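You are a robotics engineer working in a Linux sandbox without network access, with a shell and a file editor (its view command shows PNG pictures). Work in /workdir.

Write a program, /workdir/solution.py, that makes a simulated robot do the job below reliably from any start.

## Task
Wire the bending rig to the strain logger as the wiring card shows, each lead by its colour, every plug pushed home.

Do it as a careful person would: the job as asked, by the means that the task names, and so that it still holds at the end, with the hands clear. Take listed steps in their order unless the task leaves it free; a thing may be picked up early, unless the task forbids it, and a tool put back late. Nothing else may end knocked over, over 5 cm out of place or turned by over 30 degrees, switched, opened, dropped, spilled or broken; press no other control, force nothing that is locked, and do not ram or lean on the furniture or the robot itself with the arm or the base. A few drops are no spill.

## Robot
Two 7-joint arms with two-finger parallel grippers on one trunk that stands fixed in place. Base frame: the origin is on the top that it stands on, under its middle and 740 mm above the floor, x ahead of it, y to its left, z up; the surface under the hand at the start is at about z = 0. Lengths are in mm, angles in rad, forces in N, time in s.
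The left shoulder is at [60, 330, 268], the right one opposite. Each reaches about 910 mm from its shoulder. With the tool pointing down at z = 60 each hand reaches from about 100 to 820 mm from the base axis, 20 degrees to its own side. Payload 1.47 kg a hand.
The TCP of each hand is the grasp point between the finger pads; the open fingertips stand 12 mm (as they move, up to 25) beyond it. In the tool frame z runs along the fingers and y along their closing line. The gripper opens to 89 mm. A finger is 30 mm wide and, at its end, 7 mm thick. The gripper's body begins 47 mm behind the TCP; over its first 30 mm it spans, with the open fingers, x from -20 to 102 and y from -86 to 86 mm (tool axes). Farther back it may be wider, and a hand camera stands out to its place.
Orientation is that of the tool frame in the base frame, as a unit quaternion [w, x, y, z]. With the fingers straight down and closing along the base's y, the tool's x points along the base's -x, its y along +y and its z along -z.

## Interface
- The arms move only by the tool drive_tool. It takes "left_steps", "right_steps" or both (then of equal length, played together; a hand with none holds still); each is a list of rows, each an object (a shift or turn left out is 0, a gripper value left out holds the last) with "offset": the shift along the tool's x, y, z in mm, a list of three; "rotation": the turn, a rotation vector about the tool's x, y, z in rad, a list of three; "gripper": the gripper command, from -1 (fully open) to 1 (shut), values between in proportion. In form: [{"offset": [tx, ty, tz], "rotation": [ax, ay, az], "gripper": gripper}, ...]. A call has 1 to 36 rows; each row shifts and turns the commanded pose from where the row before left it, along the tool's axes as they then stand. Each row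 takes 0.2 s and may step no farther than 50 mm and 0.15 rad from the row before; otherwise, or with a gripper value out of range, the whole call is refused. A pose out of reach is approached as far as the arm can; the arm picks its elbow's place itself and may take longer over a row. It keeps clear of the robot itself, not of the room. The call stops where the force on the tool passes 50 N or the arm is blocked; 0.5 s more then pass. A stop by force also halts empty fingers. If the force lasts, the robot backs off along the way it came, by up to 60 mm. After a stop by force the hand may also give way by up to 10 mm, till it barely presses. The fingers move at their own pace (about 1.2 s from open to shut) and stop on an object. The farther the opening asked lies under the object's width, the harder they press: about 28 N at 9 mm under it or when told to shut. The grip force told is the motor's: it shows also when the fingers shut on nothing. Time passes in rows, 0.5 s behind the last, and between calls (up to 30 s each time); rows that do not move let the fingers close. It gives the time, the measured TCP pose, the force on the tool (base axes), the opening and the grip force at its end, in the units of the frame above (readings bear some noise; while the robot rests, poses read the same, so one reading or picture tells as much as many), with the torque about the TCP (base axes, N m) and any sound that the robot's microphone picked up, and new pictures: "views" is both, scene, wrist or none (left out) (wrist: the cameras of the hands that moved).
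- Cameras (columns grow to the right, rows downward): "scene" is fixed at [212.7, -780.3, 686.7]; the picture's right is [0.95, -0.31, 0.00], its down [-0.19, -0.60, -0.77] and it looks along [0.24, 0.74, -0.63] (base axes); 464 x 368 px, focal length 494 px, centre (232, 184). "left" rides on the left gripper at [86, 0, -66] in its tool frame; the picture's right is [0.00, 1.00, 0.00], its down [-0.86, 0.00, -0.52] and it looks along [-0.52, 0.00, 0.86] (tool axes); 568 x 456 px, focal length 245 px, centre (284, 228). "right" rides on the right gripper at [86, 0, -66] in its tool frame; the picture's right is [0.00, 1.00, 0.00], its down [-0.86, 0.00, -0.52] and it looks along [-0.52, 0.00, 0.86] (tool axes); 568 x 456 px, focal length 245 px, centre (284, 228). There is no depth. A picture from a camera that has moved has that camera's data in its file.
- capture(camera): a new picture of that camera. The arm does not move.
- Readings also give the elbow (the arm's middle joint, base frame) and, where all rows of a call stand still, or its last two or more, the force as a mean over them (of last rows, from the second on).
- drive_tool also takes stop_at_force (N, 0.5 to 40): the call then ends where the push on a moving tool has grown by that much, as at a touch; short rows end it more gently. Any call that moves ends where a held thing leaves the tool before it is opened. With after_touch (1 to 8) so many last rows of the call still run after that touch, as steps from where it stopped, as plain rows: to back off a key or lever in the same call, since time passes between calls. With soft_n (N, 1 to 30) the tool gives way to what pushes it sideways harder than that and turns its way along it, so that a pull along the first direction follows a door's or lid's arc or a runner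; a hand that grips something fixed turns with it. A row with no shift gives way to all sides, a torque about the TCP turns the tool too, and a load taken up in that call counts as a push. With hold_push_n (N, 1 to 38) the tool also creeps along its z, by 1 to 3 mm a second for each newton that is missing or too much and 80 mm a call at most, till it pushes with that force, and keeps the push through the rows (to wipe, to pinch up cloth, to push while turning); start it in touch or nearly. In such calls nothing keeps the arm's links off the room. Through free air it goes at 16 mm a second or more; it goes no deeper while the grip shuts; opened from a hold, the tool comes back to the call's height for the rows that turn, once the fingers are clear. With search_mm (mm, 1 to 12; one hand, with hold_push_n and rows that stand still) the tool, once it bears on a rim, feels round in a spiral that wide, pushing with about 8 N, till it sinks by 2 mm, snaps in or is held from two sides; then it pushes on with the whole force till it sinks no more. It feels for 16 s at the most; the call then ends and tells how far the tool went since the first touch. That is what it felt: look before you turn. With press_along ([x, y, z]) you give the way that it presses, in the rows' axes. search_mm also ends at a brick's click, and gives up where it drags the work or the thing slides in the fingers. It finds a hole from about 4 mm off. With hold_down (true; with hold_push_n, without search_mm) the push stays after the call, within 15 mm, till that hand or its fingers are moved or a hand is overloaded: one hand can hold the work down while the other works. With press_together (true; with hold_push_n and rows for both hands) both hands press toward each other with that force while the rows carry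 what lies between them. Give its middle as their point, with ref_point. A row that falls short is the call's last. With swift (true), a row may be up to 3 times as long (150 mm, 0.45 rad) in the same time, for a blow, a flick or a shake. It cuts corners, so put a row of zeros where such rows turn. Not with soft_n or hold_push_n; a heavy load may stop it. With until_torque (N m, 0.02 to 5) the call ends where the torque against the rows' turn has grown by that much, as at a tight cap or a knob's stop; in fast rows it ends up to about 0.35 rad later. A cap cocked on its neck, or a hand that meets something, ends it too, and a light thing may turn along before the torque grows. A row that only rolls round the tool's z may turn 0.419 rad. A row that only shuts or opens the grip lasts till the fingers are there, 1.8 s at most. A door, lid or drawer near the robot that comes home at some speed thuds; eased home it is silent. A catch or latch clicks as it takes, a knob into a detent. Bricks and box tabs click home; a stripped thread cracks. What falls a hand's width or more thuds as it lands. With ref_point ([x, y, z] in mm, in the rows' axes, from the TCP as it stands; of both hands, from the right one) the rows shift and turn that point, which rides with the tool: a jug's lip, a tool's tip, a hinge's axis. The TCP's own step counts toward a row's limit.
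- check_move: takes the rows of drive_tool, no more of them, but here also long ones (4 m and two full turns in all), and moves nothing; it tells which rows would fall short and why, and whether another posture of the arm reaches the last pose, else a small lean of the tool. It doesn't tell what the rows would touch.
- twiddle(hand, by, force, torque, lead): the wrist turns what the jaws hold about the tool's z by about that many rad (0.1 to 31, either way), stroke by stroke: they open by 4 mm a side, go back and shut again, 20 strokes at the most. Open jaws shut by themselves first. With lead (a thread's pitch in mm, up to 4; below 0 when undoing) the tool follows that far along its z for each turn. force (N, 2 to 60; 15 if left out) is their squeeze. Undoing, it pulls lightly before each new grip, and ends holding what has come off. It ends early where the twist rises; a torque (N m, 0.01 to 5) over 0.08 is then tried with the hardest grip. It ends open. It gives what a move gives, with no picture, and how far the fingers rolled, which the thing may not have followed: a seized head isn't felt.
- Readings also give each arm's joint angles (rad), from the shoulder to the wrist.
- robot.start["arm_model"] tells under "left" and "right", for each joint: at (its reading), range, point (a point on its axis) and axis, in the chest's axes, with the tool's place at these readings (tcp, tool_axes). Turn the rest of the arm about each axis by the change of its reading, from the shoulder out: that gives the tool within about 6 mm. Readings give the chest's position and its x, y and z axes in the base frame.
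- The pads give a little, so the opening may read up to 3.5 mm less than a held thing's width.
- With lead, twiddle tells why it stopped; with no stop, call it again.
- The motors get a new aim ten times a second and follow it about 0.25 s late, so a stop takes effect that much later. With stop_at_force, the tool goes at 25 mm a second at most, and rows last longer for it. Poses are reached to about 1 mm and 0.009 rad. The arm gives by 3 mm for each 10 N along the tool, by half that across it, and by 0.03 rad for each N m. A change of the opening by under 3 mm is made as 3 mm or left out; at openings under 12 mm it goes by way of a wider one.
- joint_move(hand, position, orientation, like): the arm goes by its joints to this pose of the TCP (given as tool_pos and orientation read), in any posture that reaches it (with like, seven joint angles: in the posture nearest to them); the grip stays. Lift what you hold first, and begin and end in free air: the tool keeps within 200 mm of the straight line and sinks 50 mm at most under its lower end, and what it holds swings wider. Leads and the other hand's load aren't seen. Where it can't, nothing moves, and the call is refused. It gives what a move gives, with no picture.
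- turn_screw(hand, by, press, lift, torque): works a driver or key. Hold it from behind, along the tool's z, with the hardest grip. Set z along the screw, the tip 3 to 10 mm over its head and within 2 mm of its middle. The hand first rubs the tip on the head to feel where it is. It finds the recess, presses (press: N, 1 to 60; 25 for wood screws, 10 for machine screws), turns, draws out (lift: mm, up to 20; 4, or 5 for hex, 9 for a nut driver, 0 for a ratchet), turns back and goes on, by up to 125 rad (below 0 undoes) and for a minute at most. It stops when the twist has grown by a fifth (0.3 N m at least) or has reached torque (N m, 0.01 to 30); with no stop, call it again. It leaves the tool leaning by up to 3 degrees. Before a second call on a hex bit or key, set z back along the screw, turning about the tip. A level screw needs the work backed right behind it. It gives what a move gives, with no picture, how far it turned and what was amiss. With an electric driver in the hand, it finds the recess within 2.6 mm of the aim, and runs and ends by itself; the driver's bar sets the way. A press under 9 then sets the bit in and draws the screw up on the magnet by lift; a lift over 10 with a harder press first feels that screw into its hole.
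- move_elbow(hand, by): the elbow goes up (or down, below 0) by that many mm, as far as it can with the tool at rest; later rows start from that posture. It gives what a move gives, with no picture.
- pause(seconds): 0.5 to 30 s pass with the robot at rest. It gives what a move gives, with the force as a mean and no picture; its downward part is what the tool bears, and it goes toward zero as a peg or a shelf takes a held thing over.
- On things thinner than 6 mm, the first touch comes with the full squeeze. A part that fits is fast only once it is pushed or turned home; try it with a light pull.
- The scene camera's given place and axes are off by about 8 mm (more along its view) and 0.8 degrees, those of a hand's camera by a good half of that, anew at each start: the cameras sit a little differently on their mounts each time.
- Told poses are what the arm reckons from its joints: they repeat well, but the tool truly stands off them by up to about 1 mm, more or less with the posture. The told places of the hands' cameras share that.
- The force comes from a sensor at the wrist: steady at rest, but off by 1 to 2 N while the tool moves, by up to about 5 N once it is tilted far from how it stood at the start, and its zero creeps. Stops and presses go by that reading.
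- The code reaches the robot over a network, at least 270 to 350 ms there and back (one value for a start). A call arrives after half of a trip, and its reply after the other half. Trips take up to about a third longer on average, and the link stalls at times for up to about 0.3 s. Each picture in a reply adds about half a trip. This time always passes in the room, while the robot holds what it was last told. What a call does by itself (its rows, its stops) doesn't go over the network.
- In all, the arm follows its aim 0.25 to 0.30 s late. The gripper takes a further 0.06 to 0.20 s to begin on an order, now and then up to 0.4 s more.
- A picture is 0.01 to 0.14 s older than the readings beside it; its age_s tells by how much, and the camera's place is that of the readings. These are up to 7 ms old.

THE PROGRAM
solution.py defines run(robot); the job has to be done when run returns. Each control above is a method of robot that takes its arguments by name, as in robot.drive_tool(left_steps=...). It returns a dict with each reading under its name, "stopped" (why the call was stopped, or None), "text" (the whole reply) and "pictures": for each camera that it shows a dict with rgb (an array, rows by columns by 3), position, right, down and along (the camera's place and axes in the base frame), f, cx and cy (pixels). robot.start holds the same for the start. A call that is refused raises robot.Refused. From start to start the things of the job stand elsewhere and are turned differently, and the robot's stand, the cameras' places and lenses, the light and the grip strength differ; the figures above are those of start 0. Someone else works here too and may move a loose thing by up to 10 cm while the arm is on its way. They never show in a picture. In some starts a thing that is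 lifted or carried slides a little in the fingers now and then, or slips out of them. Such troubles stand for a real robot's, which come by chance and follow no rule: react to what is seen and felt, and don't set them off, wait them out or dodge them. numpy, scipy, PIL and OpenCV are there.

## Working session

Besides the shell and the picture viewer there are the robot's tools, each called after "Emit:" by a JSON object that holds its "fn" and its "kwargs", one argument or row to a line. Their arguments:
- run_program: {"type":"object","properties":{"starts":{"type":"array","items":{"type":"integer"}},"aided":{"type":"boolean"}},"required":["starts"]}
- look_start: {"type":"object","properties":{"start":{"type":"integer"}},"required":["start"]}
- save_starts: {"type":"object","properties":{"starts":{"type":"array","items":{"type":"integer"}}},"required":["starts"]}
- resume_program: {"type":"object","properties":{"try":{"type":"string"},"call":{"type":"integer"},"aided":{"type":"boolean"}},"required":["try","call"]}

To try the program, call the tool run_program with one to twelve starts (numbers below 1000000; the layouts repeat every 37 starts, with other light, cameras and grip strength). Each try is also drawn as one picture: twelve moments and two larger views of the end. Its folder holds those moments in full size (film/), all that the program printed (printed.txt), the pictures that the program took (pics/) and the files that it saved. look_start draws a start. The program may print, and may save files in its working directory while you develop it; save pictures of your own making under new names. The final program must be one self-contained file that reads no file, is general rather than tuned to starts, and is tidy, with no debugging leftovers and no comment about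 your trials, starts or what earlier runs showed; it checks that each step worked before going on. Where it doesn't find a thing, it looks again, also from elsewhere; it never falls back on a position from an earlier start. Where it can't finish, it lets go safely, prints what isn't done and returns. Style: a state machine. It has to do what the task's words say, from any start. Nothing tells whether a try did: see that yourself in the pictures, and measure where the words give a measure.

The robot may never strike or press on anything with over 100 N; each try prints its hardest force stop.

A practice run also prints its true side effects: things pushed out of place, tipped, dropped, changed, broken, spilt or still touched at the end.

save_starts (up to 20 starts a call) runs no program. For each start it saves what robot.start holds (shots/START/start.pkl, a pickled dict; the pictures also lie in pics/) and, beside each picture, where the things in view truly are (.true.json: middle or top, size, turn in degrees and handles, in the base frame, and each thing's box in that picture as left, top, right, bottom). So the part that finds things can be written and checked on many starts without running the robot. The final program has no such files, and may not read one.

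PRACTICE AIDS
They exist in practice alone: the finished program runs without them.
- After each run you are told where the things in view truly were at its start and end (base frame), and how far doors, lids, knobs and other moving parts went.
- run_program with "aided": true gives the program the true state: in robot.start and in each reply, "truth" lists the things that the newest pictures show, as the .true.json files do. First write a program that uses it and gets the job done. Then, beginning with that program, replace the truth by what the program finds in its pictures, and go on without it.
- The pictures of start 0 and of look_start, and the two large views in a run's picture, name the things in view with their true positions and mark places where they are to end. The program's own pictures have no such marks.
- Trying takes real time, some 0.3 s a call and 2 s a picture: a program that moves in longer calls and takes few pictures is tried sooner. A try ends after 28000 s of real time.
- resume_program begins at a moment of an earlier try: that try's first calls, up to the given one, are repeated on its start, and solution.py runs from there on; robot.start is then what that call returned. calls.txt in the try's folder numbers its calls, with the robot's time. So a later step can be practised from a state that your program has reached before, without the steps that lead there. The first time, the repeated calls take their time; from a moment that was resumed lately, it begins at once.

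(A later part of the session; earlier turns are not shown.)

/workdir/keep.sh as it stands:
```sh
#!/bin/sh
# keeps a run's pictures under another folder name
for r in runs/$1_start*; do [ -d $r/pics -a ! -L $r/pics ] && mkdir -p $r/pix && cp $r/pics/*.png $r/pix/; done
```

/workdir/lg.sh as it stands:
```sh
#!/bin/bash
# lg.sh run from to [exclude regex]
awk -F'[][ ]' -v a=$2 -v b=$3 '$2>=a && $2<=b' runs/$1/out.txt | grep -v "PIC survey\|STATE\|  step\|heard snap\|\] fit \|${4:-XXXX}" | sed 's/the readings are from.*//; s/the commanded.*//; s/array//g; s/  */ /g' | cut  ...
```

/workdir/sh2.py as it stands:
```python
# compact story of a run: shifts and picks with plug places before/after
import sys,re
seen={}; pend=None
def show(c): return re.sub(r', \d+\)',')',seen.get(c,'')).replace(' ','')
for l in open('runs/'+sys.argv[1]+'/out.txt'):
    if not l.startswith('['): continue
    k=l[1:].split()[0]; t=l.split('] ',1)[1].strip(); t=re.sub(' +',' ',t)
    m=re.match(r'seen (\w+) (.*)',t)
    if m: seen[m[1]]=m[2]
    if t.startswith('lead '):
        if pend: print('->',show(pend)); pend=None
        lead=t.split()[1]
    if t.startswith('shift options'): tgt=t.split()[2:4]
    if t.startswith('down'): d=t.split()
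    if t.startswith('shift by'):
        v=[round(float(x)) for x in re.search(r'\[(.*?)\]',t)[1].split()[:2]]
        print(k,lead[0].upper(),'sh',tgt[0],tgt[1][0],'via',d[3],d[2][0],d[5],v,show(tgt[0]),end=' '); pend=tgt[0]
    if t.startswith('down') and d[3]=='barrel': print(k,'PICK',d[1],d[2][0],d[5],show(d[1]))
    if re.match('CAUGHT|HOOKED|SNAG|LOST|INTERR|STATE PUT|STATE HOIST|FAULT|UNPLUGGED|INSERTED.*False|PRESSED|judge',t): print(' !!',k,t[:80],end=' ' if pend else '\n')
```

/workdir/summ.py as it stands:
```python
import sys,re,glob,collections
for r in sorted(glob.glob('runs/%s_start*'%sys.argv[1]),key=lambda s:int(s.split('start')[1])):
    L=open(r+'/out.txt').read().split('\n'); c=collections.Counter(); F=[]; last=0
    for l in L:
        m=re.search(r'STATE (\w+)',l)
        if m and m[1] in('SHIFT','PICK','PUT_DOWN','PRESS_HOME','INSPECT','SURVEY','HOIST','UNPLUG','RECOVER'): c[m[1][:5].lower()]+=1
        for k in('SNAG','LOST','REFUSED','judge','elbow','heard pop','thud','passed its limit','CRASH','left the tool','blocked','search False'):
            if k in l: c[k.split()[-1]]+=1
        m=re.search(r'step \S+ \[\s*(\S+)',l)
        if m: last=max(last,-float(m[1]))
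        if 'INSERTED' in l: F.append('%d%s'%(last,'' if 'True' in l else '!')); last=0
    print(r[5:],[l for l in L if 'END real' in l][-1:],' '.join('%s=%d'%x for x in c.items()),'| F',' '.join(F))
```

Emit:
{"fn": "run_program", "kwargs": {
  "starts": [33,34,74013,139772,205504,271282,337023,402776,468510,534262,600017,665775]
}}

```text
start 33: the program ran to its end; ended at 1227 s after 661 calls; force stops 0; side effects: none; picture: runs/037_start33/film.png
truly, at the start (base frame, mm): green lead middle [293.0, -203.0, 3.0]; green plug middle [272.0, 62.0, 7.0], turned 5.0 degrees; green plug middle [316.0, -467.0, 7.0], turned -174.0 degrees; red lead middle [135.0, -73.0, 3.0]; red plug middle [109.0, 190.0, 7.0], turned 6.0 degrees; red plug middle [163.0, -337.0, 7.0], turned 5.0 degrees; yellow lead middle [367.0, -133.0, 3.0]; yellow plug middle [358.0, 132.0, 7.0], turned -178.0 degrees; yellow plug middle [378.0, -398.0, 7.0], turned 2.0 degrees; blue lead middle [252.0, -102.0, 3.0]; blue plug middle [253.0, 163.0, 7.0], turned 0.0 degrees; blue plug middle [248.0, -367.0, 7.0], turned 180.0 degrees; white lead middle [316.0, -68.0, 3.0]; white plug middle [315.0, 197.0, 7.0], turned 179.0 degrees; white plug middle [357.0, -327.0, 7.0], turned 21.0 degrees; orange lead middle [215.0, -117.0, 3.0]
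truly, at the end (base frame, mm): green lead middle [305.0, -16.0, 19.0]; green plug middle [416.0, 161.0, 40.0], turned 53.0 degrees; green plug middle [403.0, -194.0, 40.0], turned 99.0 degrees; red lead middle [285.0, -13.0, 18.0]; red plug middle [415.0, 117.0, 40.0], turned 86.0 degrees; red plug middle [402.0, -151.0, 40.0], turned 92.0 degrees; yellow lead middle [306.0, -107.0, 16.0]; yellow plug middle [412.0, 73.0, 40.0], turned -90.0 degrees; yellow plug middle [404.0, -283.0, 40.0], turned 113.0 degrees; blue lead middle [284.0, -102.0, 16.0]; blue plug middle [411.0, 29.0, 40.0], turned 84.0 degrees; blue plug middle [404.0, -239.0, 40.0], turned 93.0 degrees; white lead middle [305.0, -185.0, 19.0]; white plug middle [410.0, -15.0, 40.0], turned -92.0 degrees; white plug middle [405.0, -370.0, 40.0], turned -90.0 degrees; orange lead middle [282.0, -189.0, 19.0]

start 34: the program ran to its end; ended at 1121 s after 591 calls; force stops 1, the hardest at 50 N; side effects: none; picture: runs/037_start34/film.png
truly, at the start (base frame, mm): green lead middle [294.0, -19.0, 3.0]; green plug middle [339.0, 242.0, 7.0], turned 175.0 degrees; green plug middle [257.0, -281.0, 7.0], turned -9.0 degrees; red lead middle [168.0, 10.0, 3.0]; red plug middle [219.0, 270.0, 7.0], turned -11.0 degrees; red plug middle [118.0, -250.0, 7.0], turned -12.0 degrees; yellow lead middle [416.0, 50.0, 3.0]; yellow plug middle [399.0, 314.0, 7.0], turned -176.0 degrees; yellow plug middle [434.0, -215.0, 7.0], turned 4.0 degrees; blue lead middle [331.0, 64.0, 5.0]; blue plug middle [312.0, 325.0, 7.0], turned 4.0 degrees; blue plug middle [307.0, -198.0, 7.0], turned 175.0 degrees; white lead middle [382.0, 181.0, 3.0]; white plug middle [388.0, 446.0, 7.0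], turned 179.0 degrees; white plug middle [375.0, -84.0, 7.0], turned 179.0 degrees; orange lead middle [250.0, 156.0, 3.0]
truly, at the end (base frame, mm): green lead middle [333.0, 175.0, 21.0]; green plug middle [423.0, 367.0, 40.0], turned -43.0 degrees; green plug middle [455.0, 11.0, 40.0], turned -94.0 degrees; red lead middle [316.0, 187.0, 23.0]; red plug middle [427.0, 324.0, 40.0], turned 96.0 degrees; red plug middle [453.0, 55.0, 40.0], turned 94.0 degrees; yellow lead middle [342.0, 93.0, 16.0]; yellow plug middle [430.0, 280.0, 40.0], turned 93.0 degrees; yellow plug middle [459.0, -77.0, 40.0], turned 99.0 degrees; blue lead middle [332.0, 119.0, 17.0]; blue plug middle [435.0, 236.0, 40.0], turned -83.0 degrees; blue plug middle [457.0, -33.0, 40.0], turned -88.0 degrees; white lead middle [347.0, 12.0, 17.0]; white plug middle [439.0, 192.0, 40.0], turned -20.0 degrees; white plug middle [463.0, -165.0, 40.0], turned 97.0 degrees; orange lead middle [327.0, 9.0, 19.0]

start 74013: the program ran to its end; ended at 2923 s after 1412 calls; force stops 0; side effects: none; picture: runs/037_start74013/film.png
truly, at the start (base frame, mm): green lead middle [237.0, -133.0, 3.0]; green plug middle [243.0, 132.0, 7.0], turned -1.0 degrees; green plug middle [232.0, -398.0, 7.0], turned -2.0 degrees; red lead middle [148.0, 38.0, 5.0]; red plug middle [224.0, 292.0, 7.0], turned -17.0 degrees; yellow lead middle [318.0, -154.0, 3.0]; yellow plug middle [301.0, 111.0, 7.0], turned -176.0 degrees; yellow plug middle [337.0, -418.0, 7.0], turned 4.0 degrees; blue lead middle [217.0, -47.0, 3.0]; blue plug middle [220.0, 217.0, 7.0], turned -3.0 degrees; blue plug middle [213.0, -312.0, 7.0], turned 179.0 degrees; white lead middle [272.0, -22.0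, 3.0]; white plug middle [283.0, 243.0, 7.0], turned 178.0 degrees; white plug middle [260.0, -286.0, 7.0], turned 178.0 degrees; orange lead middle [168.0, -107.0, 5.0]; orange plug middle [148.0, -371.0, 7.0], turned 180.0 degrees
truly, at the end (base frame, mm): green lead middle [236.0, 28.0, 17.0]; green plug middle [320.0, 223.0, 40.0], turned 80.0 degrees; green plug middle [351.0, -138.0, 40.0], turned 90.0 degrees; red lead middle [211.0, 36.0, 21.0]; red plug middle [322.0, 180.0, 40.0], turned -95.0 degrees; red plug middle [351.0, -94.0, 40.0], turned -90.0 degrees; yellow lead middle [234.0, -11.0, 24.0]; yellow plug middle [242.0, 48.0, 7.0], turned 158.0 degrees; yellow plug middle [324.0, 136.0, 40.0], turned 88.0 degrees; blue lead middle [224.0, -54.0, 17.0]; blue plug middle [325.0, 92.0, 40.0], turned 38.0 degrees; blue plug middle [349.0, -182.0, 40.0], turned 99.0 degrees; white lead middle [239.0, -123.0, 18.0]; white plug middle [328.0, 48.0, 40.0], turned -87.0 degrees; white plug middle [345.0, -314.0, 40.0], turned -94.0 degrees; orange lead middle [225.0, -106.0, 23.0]
Not done: the yellow lead is not home in the logger's socket 4 from the left.

start 139772: the program ran to its end; ended at 1096 s after 586 calls; force stops 0; side effects: none; picture: runs/037_start139772/film.png
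truly, at the start (base frame, mm): green lead middle [246.0, -144.0, 3.0]; green plug middle [284.0, 117.0, 7.0], turned -180.0 degrees; green plug middle [206.0, -406.0, 7.0], turned -9.0 degrees; red lead middle [222.0, 47.0, 3.0]; red plug middle [254.0, 310.0, 7.0], turned -7.0 degrees; red plug middle [191.0, -216.0, 7.0], turned -8.0 degrees; yellow lead middle [327.0, -28.0, 4.0]; yellow plug middle [280.0, 232.0, 7.0], turned 9.0 degrees; yellow plug middle [359.0, -290.0, 7.0], turned -171.0 degrees; blue lead middle [263.0, -170.0, 4.0]; blue plug middle [237.0, 91.0, 7.0], turned 4.0 degrees; blue plug middle [259.0, -434.0, 7.0], turned -180.0 degrees; white lead middle [310.0, -68.0, 3.0]; white plug middle [330.0, 189.0, 7.0], turned -167.0 degrees; white plug middle [286.0, -329.0, 7.0], turned -3.0 degrees; orange lead middle [189.0, -38.0, 3.0]
truly, at the end (base frame, mm): green lead middle [275.0, 26.0, 19.0]; green plug middle [367.0, 210.0, 40.0], turned -84.0 degrees; green plug middle [397.0, -143.0, 40.0], turned -94.0 degrees; red lead middle [259.0, 26.0, 18.0]; red plug middle [371.0, 166.0, 40.0], turned 84.0 degrees; red plug middle [399.0, -99.0, 40.0], turned 104.0 degrees; yellow lead middle [280.0, -60.0, 16.0]; yellow plug middle [374.0, 122.0, 40.0], turned -84.0 degrees; yellow plug middle [396.0, -231.0, 40.0], turned -93.0 degrees; blue lead middle [271.0, -84.0, 18.0]; blue plug middle [378.0, 78.0, 40.0], turned -85.0 degrees; blue plug middle [397.0, -187.0, 40.0], turned -91.0 degrees; white lead middle [283.0, -137.0, 16.0]; white plug middle [380.0, 34.0, 40.0], turned 93.0 degrees; white plug middle [394.0, -319.0, 40.0], turned 91.0 degrees; orange lead middle [262.0, -147.0, 19.0]

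start 205504: the program ran to its end; ended at 1371 s after 710 calls; force stops 0; side effects: none; picture: runs/037_start205504/film.png
truly, at the start (base frame, mm): green lead middle [282.0, -112.0, 3.0]; green plug middle [282.0, 153.0, 7.0], turned 0.0 degrees; green plug middle [282.0, -377.0, 7.0], turned -1.0 degrees; red lead middle [167.0, -138.0, 3.0]; red plug middle [156.0, 127.0, 7.0], turned 2.0 degrees; red plug middle [178.0, -403.0, 7.0], turned 1.0 degrees; yellow lead middle [371.0, -116.0, 3.0]; yellow plug middle [378.0, 149.0, 7.0], turned 179.0 degrees; yellow plug middle [364.0, -380.0, 7.0], turned -2.0 degrees; blue lead middle [330.0, -206.0, 3.0]; blue plug middle [366.0, 56.0, 7.0], turned -7.0 degrees; blue plug middle [291.0, -468.0, 7.0], turned 172.0 degrees; white lead middle [336.0, -35.0, 4.0]; white plug middle [337.0, 228.0, 7.0], turned 177.0 degrees; white plug middle [383.0, -293.0, 7.0], turned 18.0 degrees; orange lead middle [219.0, -111.0, 3.0]
truly, at the end (base frame, mm): green lead middle [288.0, -8.0, 17.0]; green plug middle [398.0, 170.0, 40.0], turned 32.0 degrees; green plug middle [397.0, -179.0, 40.0], turned 108.0 degrees; red lead middle [276.0, -6.0, 18.0]; red plug middle [405.0, 126.0, 40.0], turned -79.0 degrees; red plug middle [400.0, -136.0, 40.0], turned 17.0 degrees; yellow lead middle [296.0, -98.0, 18.0]; yellow plug middle [413.0, 83.0, 40.0], turned 99.0 degrees; yellow plug middle [388.0, -267.0, 40.0], turned 86.0 degrees; blue lead middle [301.0, -121.0, 16.0]; blue plug middle [420.0, 40.0, 40.0], turned 98.0 degrees; blue plug middle [393.0, -223.0, 40.0], turned 83.0 degrees; white lead middle [298.0, -176.0, 17.0]; white plug middle [426.0, -4.0, 40.0], turned 100.0 degrees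; white plug middle [381.0, -354.0, 40.0], turned 85.0 degrees; orange lead middle [283.0, -175.0, 18.0]

start 271282: the program ran to its end; ended at 1642 s after 814 calls; force stops 0; side effects: none; picture: runs/037_start271282/film.png
truly, at the start (base frame, mm): green lead middle [420.0, -221.0, 4.0]; green plug middle [472.0, 38.0, 7.0], turned 162.0 degrees; green plug middle [399.0, -485.0, 7.0], turned -3.0 degrees; red lead middle [142.0, -203.0, 3.0]; red plug middle [94.0, 58.0, 7.0], turned 11.0 degrees; red plug middle [192.0, -463.0, 7.0], turned 10.0 degrees; yellow lead middle [421.0, -122.0, 3.0]; yellow plug middle [425.0, 143.0, 7.0], turned 176.0 degrees; yellow plug middle [414.0, -386.0, 7.0], turned -10.0 degrees; blue lead middle [324.0, -191.0, 3.0]; blue plug middle [287.0, 71.0, 7.0], turned 8.0 degrees; blue plug middle [358.0, -454.0, 7.0], turned -172.0 degrees; white lead middle [389.0, -42.0, 3.0]; white plug middle [403.0, 223.0, 7.0], turned 177.0 degrees; white plug middle [374.0, -307.0, 7.0], turned 177.0 degrees; orange lead middle [283.0, -170.0, 3.0]
truly, at the end (base frame, mm): green lead middle [356.0, -19.0, 18.0]; green plug middle [470.0, 155.0, 40.0], turned 92.0 degrees; green plug middle [451.0, -207.0, 40.0], turned 78.0 degrees; red lead middle [341.0, -16.0, 19.0]; red plug middle [472.0, 111.0, 40.0], turned 39.0 degrees; red plug middle [460.0, -164.0, 40.0], turned -94.0 degrees; yellow lead middle [356.0, -113.0, 18.0]; yellow plug middle [472.0, 67.0, 40.0], turned -69.0 degrees; yellow plug middle [436.0, -294.0, 40.0], turned -111.0 degrees; blue lead middle [334.0, -105.0, 17.0]; blue plug middle [472.0, 23.0, 40.0], turned -65.0 degrees; blue plug middle [444.0, -250.0, 40.0], turned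 90.0 degrees; white lead middle [347.0, -180.0, 15.0]; white plug middle [472.0, -21.0, 40.0], turned -85.0 degrees; white plug middle [420.0, -380.0, 40.0], turned 83.0 degrees; orange lead middle [326.0, -185.0, 18.0]

start 337023: the program ran to its end; ended at 1485 s after 745 calls; force stops 0; side effects: none; picture: runs/037_start337023/film.png
truly, at the start (base frame, mm): green lead middle [365.0, 101.0, 4.0]; green plug middle [333.0, 351.0, 7.0], turned -163.0 degrees; green plug middle [455.0, -136.0, 7.0], turned 16.0 degrees; red lead middle [174.0, -51.0, 3.0]; red plug middle [158.0, 214.0, 7.0], turned 3.0 degrees; red plug middle [190.0, -315.0, 7.0], turned 2.0 degrees; yellow lead middle [399.0, 0.0, 3.0]; yellow plug middle [400.0, 265.0, 7.0], turned -180.0 degrees; yellow plug middle [400.0, -265.0, 7.0], turned 0.0 degrees; blue lead middle [305.0, -20.0, 3.0]; blue plug middle [298.0, 245.0, 7.0], turned 1.0 degrees; blue plug middle [309.0, -285.0, 7.0], turned -179.0 degrees; white lead middle [333.0, 4.0, 4.0]; white plug middle [325.0, 268.0, 7.0], turned -6.0 degrees; white plug middle [347.0, -260.0, 7.0], turned 179.0 degrees; orange lead middle [260.0, 2.0, 3.0]
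truly, at the end (base frame, mm): green lead middle [332.0, 80.0, 23.0]; green plug middle [416.0, 272.0, 40.0], turned -88.0 degrees; green plug middle [452.0, -97.0, 41.0], turned -85.0 degrees; red lead middle [327.0, 77.0, 18.0]; red plug middle [415.0, 229.0, 40.0], turned 84.0 degrees; red plug middle [452.0, -53.0, 40.0], turned -90.0 degrees; yellow lead middle [337.0, -4.0, 16.0]; yellow plug middle [414.0, 184.0, 40.0], turned 85.0 degrees; yellow plug middle [454.0, -185.0, 40.0], turned 100.0 degrees; blue lead middle [314.0, -11.0, 16.0]; blue plug middle [412.0, 141.0, 40.0], turned 87.0 degrees; blue plug middle [454.0, -141.0, 40.0], turned 103.0 degrees; white lead middle [339.0, -88.0, 16.0]; white plug middle [412.0, 96.0, 40.0], turned -90.0 degrees; white plug middle [457.0, -273.0, 40.0], turned -93.0 degrees; orange lead middle [312.0, -96.0, 16.0]

start 402776: the program ran to its end; ended at 1381 s after 699 calls; force stops 0; side effects: none; picture: runs/037_start402776/film.png
truly, at the start (base frame, mm): green lead middle [291.0, -70.0, 4.0]; green plug middle [418.0, 162.0, 7.0], turned 153.0 degrees; green plug middle [230.0, -314.0, 7.0], turned 13.0 degrees; red lead middle [368.0, -71.0, 3.0]; red plug middle [382.0, 194.0, 7.0], turned 177.0 degrees; red plug middle [355.0, -336.0, 7.0], turned -3.0 degrees; yellow lead middle [400.0, 49.0, 3.0]; yellow plug middle [398.0, 314.0, 7.0], turned -179.0 degrees; yellow plug middle [407.0, -216.0, 7.0], turned 1.0 degrees; blue lead middle [299.0, -20.0, 4.0]; blue plug middle [296.0, 244.0, 7.0], turned 0.0 degrees; blue plug middle [296.0, -285.0, 7.0], turned -180.0 degrees; white lead middle [356.0, 5.0, 5.0]; white plug middle [337.0, 268.0, 7.0], turned -179.0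 degrees; white plug middle [412.0, -252.0, 14.0], turned 0.0 degrees; orange lead middle [263.0, -6.0, 4.0]
truly, at the end (base frame, mm): green lead middle [360.0, 91.0, 19.0]; green plug middle [473.0, 278.0, 40.0], turned 83.0 degrees; green plug middle [445.0, -93.0, 40.0], turned 109.0 degrees; red lead middle [353.0, 63.0, 16.0]; red plug middle [472.0, 234.0, 40.0], turned 90.0 degrees; red plug middle [444.0, -49.0, 40.0], turned 96.0 degrees; yellow lead middle [366.0, 10.0, 15.0]; yellow plug middle [474.0, 190.0, 40.0], turned 89.0 degrees; yellow plug middle [451.0, -181.0, 40.0], turned 94.0 degrees; blue lead middle [347.0, 7.0, 19.0]; blue plug middle [475.0, 146.0, 40.0], turned 90.0 degrees; blue plug middle [448.0, -137.0, 40.0], turned 96.0 degrees; white lead middle [367.0, -84.0, 18.0]; white plug middle [475.0, 102.0, 40.0], turned -87.0 degrees; white plug middle [456.0, -269.0, 40.0], turned -92.0 degrees; orange lead middle [357.0, -67.0, 24.0]

start 468510: the program ran to its end; ended at 1010 s after 534 calls; force stops 0; side effects: none; picture: runs/037_start468510/film.png
truly, at the start (base frame, mm): green lead middle [354.0, 82.0, 3.0]; green plug middle [393.0, 343.0, 7.0], turned 174.0 degrees; green plug middle [334.0, -181.0, 7.0], turned -1.0 degrees; red lead middle [245.0, 76.0, 3.0]; red plug middle [262.0, 341.0, 7.0], turned -4.0 degrees; red plug middle [228.0, -188.0, 7.0], turned -5.0 degrees; yellow lead middle [407.0, 0.0, 3.0]; yellow plug middle [403.0, 265.0, 7.0], turned -179.0 degrees; yellow plug middle [412.0, -265.0, 7.0], turned 1.0 degrees; blue lead middle [300.0, -76.0, 3.0]; blue plug middle [290.0, 189.0, 7.0], turned 2.0 degrees; blue plug middle [307.0, -340.0, 7.0], turned -178.0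 degrees; white lead middle [391.0, -86.0, 5.0]; white plug middle [368.0, 168.0, 11.0], turned -158.0 degrees; white plug middle [372.0, -347.0, 7.0], turned 2.0 degrees; orange lead middle [193.0, -128.0, 3.0]
truly, at the end (base frame, mm): green lead middle [351.0, 99.0, 18.0]; green plug middle [458.0, 274.0, 40.0], turned 78.0 degrees; green plug middle [443.0, -90.0, 40.0], turned 95.0 degrees; red lead middle [327.0, 105.0, 18.0]; red plug middle [452.0, 231.0, 40.0], turned -98.0 degrees; red plug middle [446.0, -47.0, 40.0], turned -97.0 degrees; yellow lead middle [342.0, 13.0, 15.0]; yellow plug middle [443.0, 187.0, 40.0], turned 79.0 degrees; yellow plug middle [433.0, -178.0, 40.0], turned 86.0 degrees; blue lead middle [315.0, 14.0, 16.0]; blue plug middle [436.0, 144.0, 40.0], turned -96.0 degrees; blue plug middle [437.0, -134.0, 40.0], turned -97.0 degrees; white lead middle [329.0, -72.0, 15.0]; white plug middle [427.0, 101.0, 40.0], turned -98.0 degrees; white plug middle [424.0, -265.0, 40.0], turned -99.0 degrees; orange lead middle [302.0, -74.0, 18.0]

start 534262: the program ran to its end; ended at 1266 s after 643 calls; force stops 0; side effects: none; picture: runs/037_start534262/film.png
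truly, at the start (base frame, mm): green lead middle [412.0, -68.0, 3.0]; green plug middle [441.0, 195.0, 7.0], turned -6.0 degrees; green plug middle [376.0, -330.0, 7.0], turned 175.0 degrees; red lead middle [169.0, -17.0, 3.0]; red plug middle [142.0, 247.0, 7.0], turned 6.0 degrees; red plug middle [196.0, -281.0, 7.0], turned 5.0 degrees; yellow lead middle [404.0, 57.0, 5.0]; yellow plug middle [410.0, 318.0, 7.0], turned -15.0 degrees; yellow plug middle [403.0, -207.0, 7.0], turned -177.0 degrees; blue lead middle [231.0, -43.0, 3.0]; blue plug middle [202.0, 221.0, 7.0], turned 6.0 degrees; blue plug middle [257.0, -307.0, 7.0], turned -174.0 degrees; white lead middle [403.0, 129.0, 3.0]; white plug middle [456.0, 388.0, 7.0], turned 173.0 degrees; white plug middle [363.0, -131.0, 7.0], turned -9.0 degrees; orange lead middle [270.0, 55.0, 3.0]
truly, at the end (base frame, mm): green lead middle [346.0, 129.0, 17.0]; green plug middle [457.0, 307.0, 40.0], turned 90.0 degrees; green plug middle [446.0, -50.0, 40.0], turned 87.0 degrees; red lead middle [329.0, 129.0, 18.0]; red plug middle [459.0, 263.0, 40.0], turned -92.0 degrees; red plug middle [449.0, -7.0, 40.0], turned -89.0 degrees; yellow lead middle [343.0, 48.0, 16.0]; yellow plug middle [460.0, 219.0, 40.0], turned 89.0 degrees; yellow plug middle [436.0, -138.0, 40.0], turned 87.0 degrees; blue lead middle [326.0, 44.0, 18.0]; blue plug middle [462.0, 175.0, 40.0], turned -75.0 degrees; blue plug middle [441.0, -94.0, 40.0], turned -125.0 degrees; white lead middle [342.0, -43.0, 18.0]; white plug middle [463.0, 131.0, 40.0], turned 94.0 degrees; white plug middle [428.0, -226.0, 40.0], turned 83.0 degrees; orange lead middle [323.0, -43.0, 17.0]

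start 600017: the program ran to its end; ended at 1427 s after 715 calls; force stops 0; side effects: none; picture: runs/037_start600017/film.png
truly, at the start (base frame, mm): green lead middle [379.0, -109.0, 4.0]; green plug middle [430.0, 150.0, 7.0], turned -5.0 degrees; green plug middle [311.0, -364.0, 7.0], turned 170.0 degrees; red lead middle [173.0, -9.0, 3.0]; red plug middle [165.0, -273.0, 7.0], turned -3.0 degrees; yellow lead middle [409.0, 3.0, 3.0]; yellow plug middle [417.0, 267.0, 7.0], turned 178.0 degrees; yellow plug middle [397.0, -261.0, 7.0], turned -4.0 degrees; blue lead middle [318.0, 9.0, 3.0]; blue plug middle [327.0, 274.0, 7.0], turned -2.0 degrees; blue plug middle [307.0, -256.0, 7.0], turned 178.0 degrees; white lead middle [364.0, -14.0, 4.0]; white plug middle [364.0, 250.0, 7.0], turned 180.0 degrees; white plug middle [377.0, -277.0, 7.0], turned -2.0 degrees; orange lead middle [249.0, 5.0, 3.0]; orange plug middle [282.0, 268.0, 7.0], turned 179.0 degrees
truly, at the end (base frame, mm): green lead middle [370.0, 52.0, 21.0]; green plug middle [470.0, 256.0, 40.0], turned 92.0 degrees; green plug middle [439.0, -108.0, 40.0], turned -94.0 degrees; red lead middle [333.0, 80.0, 18.0]; red plug middle [472.0, 212.0, 40.0], turned 91.0 degrees; red plug middle [440.0, -64.0, 40.0], turned 104.0 degrees; yellow lead middle [362.0, 4.0, 15.0]; yellow plug middle [474.0, 168.0, 40.0], turned 92.0 degrees; yellow plug middle [434.0, -196.0, 40.0], turned -93.0 degrees; blue lead middle [349.0, -6.0, 15.0]; blue plug middle [477.0, 124.0, 40.0], turned 76.0 degrees; blue plug middle [436.0, -152.0, 40.0], turned 95.0 degrees; white lead middle [360.0, -80.0, 17.0]; white plug middle [479.0, 80.0, 40.0], turned -83.0 degrees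; white plug middle [428.0, -284.0, 40.0], turned -99.0 degrees; orange lead middle [333.0, -90.0, 18.0]

start 665775: the program ran to its end; ended at 1154 s after 612 calls; force stops 0; side effects: none; picture: runs/037_start665775/film.png
truly, at the start (base frame, mm): green lead middle [294.0, -19.0, 3.0]; green plug middle [339.0, 242.0, 7.0], turned 175.0 degrees; green plug middle [257.0, -281.0, 7.0], turned -9.0 degrees; red lead middle [168.0, 10.0, 3.0]; red plug middle [219.0, 270.0, 7.0], turned -11.0 degrees; red plug middle [118.0, -250.0, 7.0], turned -12.0 degrees; yellow lead middle [416.0, 50.0, 3.0]; yellow plug middle [399.0, 314.0, 7.0], turned -176.0 degrees; yellow plug middle [434.0, -215.0, 7.0], turned 4.0 degrees; blue lead middle [331.0, 64.0, 5.0]; blue plug middle [312.0, 325.0, 7.0], turned 4.0 degrees; blue plug middle [307.0, -198.0, 7.0], turned 175.0 degrees; white lead middle [382.0, 181.0, 3.0]; white plug middle [388.0, 446.0, 7.0], turned 179.0 degrees; white plug middle [375.0, -84.0, 7.0], turned 179.0 degrees; orange lead middle [250.0, 156.0, 3.0]
truly, at the end (base frame, mm): green lead middle [337.0, 174.0, 19.0]; green plug middle [422.0, 367.0, 40.0], turned -65.0 degrees; green plug middle [458.0, 13.0, 40.0], turned -96.0 degrees; red lead middle [332.0, 149.0, 20.0]; red plug middle [427.0, 323.0, 40.0], turned -80.0 degrees; red plug middle [457.0, 57.0, 41.0], turned -82.0 degrees; yellow lead middle [343.0, 95.0, 15.0]; yellow plug middle [431.0, 280.0, 40.0], turned 92.0 degrees; yellow plug middle [460.0, -75.0, 40.0], turned 101.0 degrees; blue lead middle [329.0, 121.0, 16.0]; blue plug middle [434.0, 236.0, 40.0], turned -82.0 degrees; blue plug middle [460.0, -31.0, 40.0], turned -91.0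 degrees; white lead middle [346.0, 15.0, 19.0]; white plug middle [439.0, 192.0, 40.0], turned 81.0 degrees; white plug middle [463.0, -163.0, 40.0], turned -97.0 degrees; orange lead middle [341.0, 41.0, 20.0]
```

```bash
cd /workdir && cp tmp/final_036.py solution.py; ./keep.sh 037; python3 summ.py 037; grep -h "passed its limit" -B3 -A1 runs/037_start34/out.txt | cut -c1-150; python3 sh2.py 037_start74013 | cut -c1-170
```

```text
037_start33 ['[661 1227] END real 2729 cpu 94'] surve=14 elbow=8 shift=7 pick=6 press=3 inspe=1 | F 10 20 18 18 8 25! 18 23! 24! 9 17 11
037_start34 ['[591 1120] END real 2610 cpu 99'] surve=14 elbow=5 shift=7 pick=6 limit=1 inspe=1 | F 10 10 10 14 26 14 9 15 21 12 16 14
037_start74013 ['[1412 2923] END real 5732 cpu 393'] surve=42 elbow=26 shift=32 pick=8 press=2 inspe=1 | F 12 20 12 19 11 18 22! 18 22! 11 19
037_start139772 ['[586 1096] END real 2546 cpu 76'] surve=14 shift=7 pick=6 elbow=9 press=1 inspe=1 | F 15 15 19 14 22! 14 27 10 9 17 14 9
037_start205504 ['[710 1371] END real 3200 cpu 89'] surve=14 shift=7 elbow=3 pick=6 press=4 inspe=1 | F 18 10 13 13 22! 15 19 20 22! 22! 25 17!
037_start271282 ['[814 1642] END real 3576 cpu 169'] surve=19 elbow=5 shift=12 pick=6 press=1 inspe=1 | F 17 21 15 17 17 19 15 13 22! 17 18 18
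037_start337023 ['[745 1485] END real 3581 cpu 120'] surve=19 shift=10 pick=7 press=5 elbow=2 inspe=1 | F 14! 17 20! 21 23! 26! 20 10 17 10 7 22!
037_start402776 ['[699 1381] END real 3309 cpu 138'] surve=18 elbow=3 shift=10 pick=7 put_d=1 inspe=1 | F 10 18 9 13 16 21 11 13 19 15 9 16
037_start468510 ['[534 1010] END real 2281 cpu 70'] surve=12 shift=5 pick=6 press=1 elbow=2 inspe=1 | F 19 14 9 16 22! 15 19 18 11 10 9 18
037_start534262 ['[643 1266] END real 3118 cpu 91'] surve=16 shift=9 elbow=9 pick=6 press=2 inspe=1 | F 11 16 10 18 18 8 19 11 22! 14 20! 13
037_start600017 ['[715 1427] END real 3893 cpu 98'] surve=18 elbow=2 shift=10 pick=6 tool=1 press=3 inspe=2 judge=1 | F 24! 16 31 21 17 8 11 10 11 19 7 7
037_start665775 ['[612 1154] END real 2770 cpu 71'] surve=13 shift=6 pick=6 press=3 elbow=4 inspe=1 | F 22! 16 19 7 15 23! 18 9 18 13 20 16!
[333 628]   step 0.99 [-8.8 -0.6  0.3]
[334 630] heard snap
[334 630]   step 4.12 [-26.6   5.   11. ]
[335 630] STOP stopped in row 1 (left hand): the force on the tool passed its limit at 50 N (the readings are from after the stop); the commanded
[335 630] INSERTED blue left True [-1.9 -0.8  2.3]
121 B sh blue r via ends r 1.37 [-16, -149] [(220,215,87),(211,-310,-91)] -> [(220,66,89),(197,-460,-91)]
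175 B sh yellow l via ends r 1.36 [-76, -55] [(301,108,94),(335,-416,-89)] -> [(304,57,91),(268,-464,-90)]
267 B sh yellow l via cord r 2.69 [-92, 20] [(304,49,91),(267,-465,-95)] -> [(278,54,43),(256,-438,-93)]
301 PICK blue l 0.1 [(223,65,92),(198,-461,-91)]
307 PICK blue r 1.3 [(223,65,92),(198,-461,-91)]
413 W sh white l via ends l 1.0 [-40, -18] [(282,241,87),(256,-289,-84)] -> [(242,229,98),(257,-299,-84)]
517 W sh yellow l via ends r 1.0 [-29, -33] [(284,75,70),(254,-437,-97)] -> [(280,46,89),(225,-475,-102)]
572 W sh yellow l via cord l 2.39 [-72, 15] [(280,46,88),(225,-475,-103)] -> [(255,52,65),(219,-451,-116)]
592 W sh white r via ends l 1.0 [-12, -21] [(242,228,98),(253,-301,-83)] -> [(232,211,106),(253,-312,-86)]
623 W sh white r via ends l 1.05 [29, 89] [(232,211,106),(253,-312,-86)] -> [(260,304,100),(247,-222,-90)]
670 W sh white r via ends r 1.15 [-24, 0] [(260,302,100),(247,-222,-91)] -> [(260,303,96),(224,-221,-94)]
716 W sh yellow l via cord l 3.7 [28, -20] [(251,63,79),(219,-451,-116)] -> [(254,47,96),(220,-467,-123)]
733 PICK white l 0.31 [(259,303,94),(223,-222,-95)]
739 PICK white r 0.55 [(259,303,94),(223,-222,-95)]
803 G sh green r via ends r 1.78 [54, 0] [(236,130,93),(231,-397,-89)] -> [(237,125,87),(286,-397,-87)]
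917 PICK green r 0.28 [(236,124,84),(284,-396,-85)]
923 PICK green l 0.0 [(236,124,84),(284,-396,-85)]
983 O sh orange r via ends l 1.33 [95, 164] [(173,154,85),(149,-364,-77)] -> [(268,321,85),(125,-177,-89)]
1014 O sh orange r via ends l 1.01 [-17, 51] [(268,321,85),(125,-177,-89)] -> [(253,373,82),(126,-138,-96)]
1063 PICK orange r 1.35 [(253,373,82),(126,-138,-97)]
1069 PICK orange l 0.0 [(253,373,82),(126,-138,-97)]
 !! 1094 INSERTED orange right False [-4.1 -2. -1.3]
 !! 1135 PRESSED orange right True 19.92
1160 R sh red r via ends l 1.37 [29, 89] [(204,293,73),(91,-216,-120)] -> [(234,383,75),(136,-135,-103)]
1188 R sh red l via ends l 1.01 [11, -103] [(234,383,75),(136,-135,-103)] -> [(248,283,22),(136,-151,-110)]
1219 R sh red r via ends r 1.04 [-31, 14] [(248,283,22),(136,-151,-110)] -> [(247,285,22),(109,-140,-123)]
1244 PICK red r 0.0 [(247,285,22),(109,-140,-123)]
1250 PICK red l 1.3 [(247,285,22),(109,-140,-123)]
 !! 1274 INSERTED red right False [-1.9 2.8 -6.3]
 !! 1306 PRESSED red right True 13.39
1329 PICK yellow r 1.5 [(241,-414,-100),(217,-463,-114)]
```

View /workdir/runs/037_start74013/film.png

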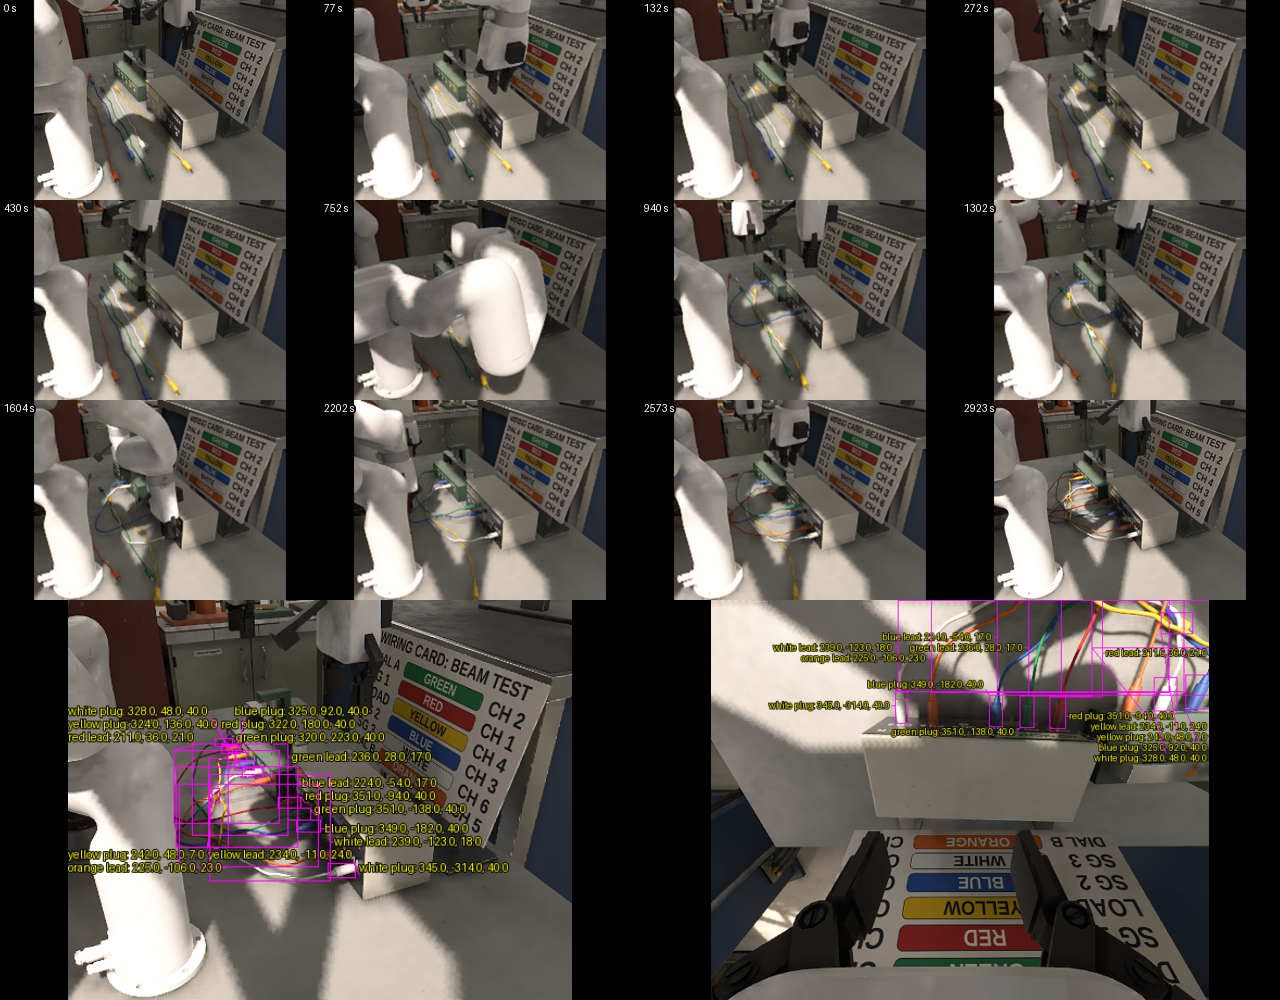

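```bash
cd /workdir && W=190 ./lg.sh 037_start74013 50 300 'seen [^y]\|elbow\|gap\|tilt' | grep -v "choose [^y]"; echo ....;  W=190 ./lg.sh 037_start74013 1306 1412 'elbow\|tilt\|seat'
```

```text
[50 66] PIC card 2 0.100
[50 66] wiring [('r', 1), ('r', 0), ('o', 5), ('o', 4), ('y', 2), ('y', 3), ('g', 0), ('g', 1), ('b', 3), ('b', 2), ('w', 4), ('w', 5)] None
[66 100] PIC relocated left [337.4 114.6 2.7]
[68 105] PIC relocated right [ 359. -208.3 -1.3]
[68 105] seen yellow [(301, 107, 94, 69), (335, -416, -88, 68)]
[68 105] lead yellow ybwogr
[68 105] choose yellow left None 36.55
[70 105] shift options yellow left 123 [('ends', 'l', 'l', 1.0, 9.0), ('ends', 'r', 'r', 1.4, 5.6)]
[73 114] PIC close yellow left []
[87 144] PIC relocated left [337.2 114.5 2.7]
[89 149] PIC relocated right [ 359.1 -208.2 -1.3]
[89 149] seen yellow [(301, 107, 95, 69), (335, -417, -88, 64)]
[89 149] lead yellow ybwogr
[89 149] choose yellow left None 36.31
[91 149] shift options yellow left 135 [('ends', 'l', 'l', 3.0, 7.6), ('ends', 'r', 'r', 1.4, 5.8)]
[94 158] PIC close yellow left []
[108 188] PIC relocated left [337.4 114.5 2.7]
[110 192] PIC relocated right [ 358.8 -207.9 -1.3]
[110 192] seen yellow [(301, 107, 95, 68), (336, -416, -86, 68)]
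[110 192] lead blue bwgory
[114 192] shift options blue right 82 [('ends', 'r', 'r', 2.0, 8.6), ('cord', 'r', 'r', 2.2, 8.2), ('ends', 'l', 'l', 1.9, 8.1)]
[116 204] PIC close blue right [(([ 0.7, -0.2]), 1, 82)]
[118 211] down blue right ends cost 1.37 touched True off [-0.4 0. 0.2] [-0.4 0.9 1.1]
[121 215] shift by [ -15.7 -149.2 0. ] from [ 217.6 -309.2 34.8] lift 14.0
[141 272] PIC relocated left [337.6 114.5 2.7]
[143 277] PIC relocated right [ 358.9 -207.9 -1.3]
[143 277] seen yellow [(303, 65, 93, 56), (335, -416, -88, 66)]
[143 277] lead blue bwgory
[146 277] shift options yellow left 152 [('ends', 'l', 'l', 1.0, 5.4)]
[149 286] PIC close yellow left []
[163 316] PIC relocated left [337.1 114.7 2.7]
[165 320] PIC relocated right [ 358.9 -208.1 -1.3]
[165 320] seen yellow [(301, 108, 94, 72), (335, -416, -89, 67)]
[165 320] lead blue bwgory
[168 320] shift options yellow left 161 [('ends', 'r', 'r', 1.4, 1.4)]
[170 328] PIC close yellow right [(([ 1.4, -0.1]), 4, 81)]
[172 335] down yellow right ends cost 1.36 touched True off [0.7 0.3 0.2] [-0.8 1.6 1.4]
[175 340] shift by [-76. -55.3 0. ] from [ 332.2 -416.6 35.1] lift 14.0
[195 392] PIC relocated left [337.5 114.5 2.7]
[197 396] PIC relocated right [ 359. -207.9 -1.3]
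[197 396] seen yellow [(304, 57, 91, 71), (268, -464, -90, 66)]
[197 396] lead blue bwgory
[203 396] shift options yellow left 141 [('ends', 'l', 'l', 3.0, 1.9), ('cord', 'l', 'r', 2.8, 1.5), ('ends', 'r', 'r', 1.0, -1.3)]
[206 408] PIC close yellow left []
[220 435] PIC relocated left [337.5 114.5 2.7]
[222 440] PIC relocated right [ 358.8 -208. -1.3]
[222 440] seen yellow [(303, 45, 91, 65), (268, -465, -90, 67)]
[222 440] lead blue bwgory
[228 440] shift options yellow left 161 [('ends', 'l', 'l', 2.0, 3.2), ('cord', 'l', 'r', 2.8, 2.1), ('ends', 'r', 'r', 1.0, -0.7)]
[231 452] PIC close yellow left [(([ 5. , -42.2]), -20, 45)]
[233 460] down yellow left ends cost 1.36 touched True off [-0.9 -0.6 -1.5] [-0.5 0.1 1.3]
[252 503] PIC relocated left [337.5 114.5 2.7]
[254 508] PIC relocated right [ 359. -208. -1.3]
[254 508] seen yellow [(304, 49, 91, 66), (267, -465, -95, 67)]
[254 508] lead blue bwgory
[260 508] shift options yellow left 142 [('cord', 'l', 'r', 2.7, 2.0), ('ends', 'r', 'r', 1.0, -1.5)]
[264 528] down yellow right cord cost 2.69 touched True off [ 0.6 -0.8 -0.5] [0. 1.8 0.3]
[267 532] shift by [-91.9 19.5 0. ] from [296.1 -60.6 25.6] lift 14.0
[286 585] PIC relocated left [337.4 114.6 2.7]
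[288 590] PIC relocated right [ 358.8 -208.1 -1.3]
[288 590] seen yellow [(278, 54, 43, 76), (256, -438, -93, 71)]
[288 590] lead blue bwgory
[297 590] shift options yellow left 70 [('ends', 'l', 'l', 3.4, -1.6), ('cord', 'l', 'l', 2.7, -1.6), ('ends', 'r', 'r', 1.1, -1.3)]
[299 603] PIC close blue left [(([-1.3, 1.5]), 1, 78)]
....
[1306 2714] PRESSED red right True 13.39
[1322 2739] seen yellow [(241, -414, -100, 47), (217, -463, -114, 79)]
[1322 2739] lead yellow y
[1324 2739] choose yellow left ('right', 26, 1.5) 127.57
[1325 2739] shift options yellow left 212 [('ends', 'l', 'r', 2.7, -1.4)]
[1325 2739] choose yellow right ('right', 23, 0.24) 174.08
[1327 2748] PIC close yellow right [(([-24.2, -49.6]), -15, 71)]
[1329 2756] down yellow right barrel cost 1.5 touched True off [ 0.2 0.1 -0.9] [1. 2.1 1.5]
[1331 2759] gap 13.4 [0.9 2. 1.2] 26.6
[1341 2794] PIC held yellow right track True [ 1.1 -2.6 0. ] hold [-6.9 0. 20.2] seen [-6.5 -1.2 20.5] 3.48 0.52 gap 13.4 
[1344 2802] feel (0, 0) 5.38 [3.3 2.7 0.2]
[1354 2817] INSERTED yellow left True [-5.1 1. -3.8]
[1368 2839] seen yellow [(204, -91, -119, 57)]
[1368 2839] lead yellow y
[1369 2839] choose yellow right ('right', 23, 0.1) 151.99
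[1372 2849] PIC close yellow right []
[1384 2868] seen yellow [(238, 18, -116, 61)]
[1384 2868] lead yellow y
[1385 2868] choose yellow right ('right', 23, 4.42) 104.32
[1386 2868] shift options yellow right 174 [('ends', 'r', 'r', 7.3, -3.0)]
[1389 2879] PIC close yellow right [(([ 6.5, 23.9]), -159, 58)]
[1401 2899] seen yellow [(280, 150, 76, 57)]
[1401 2899] lead yellow y
[1401 2899] choose yellow right None 57.09
[1401 2899] shift options yellow right 195 []
[1403 2904] PIC inspect left True
[1406 2909] PIC inspect left True
[1409 2917] PIC inspect right True
[1411 2920] PIC inspect right True
[1412 2923] END real 5732 cpu 393
```

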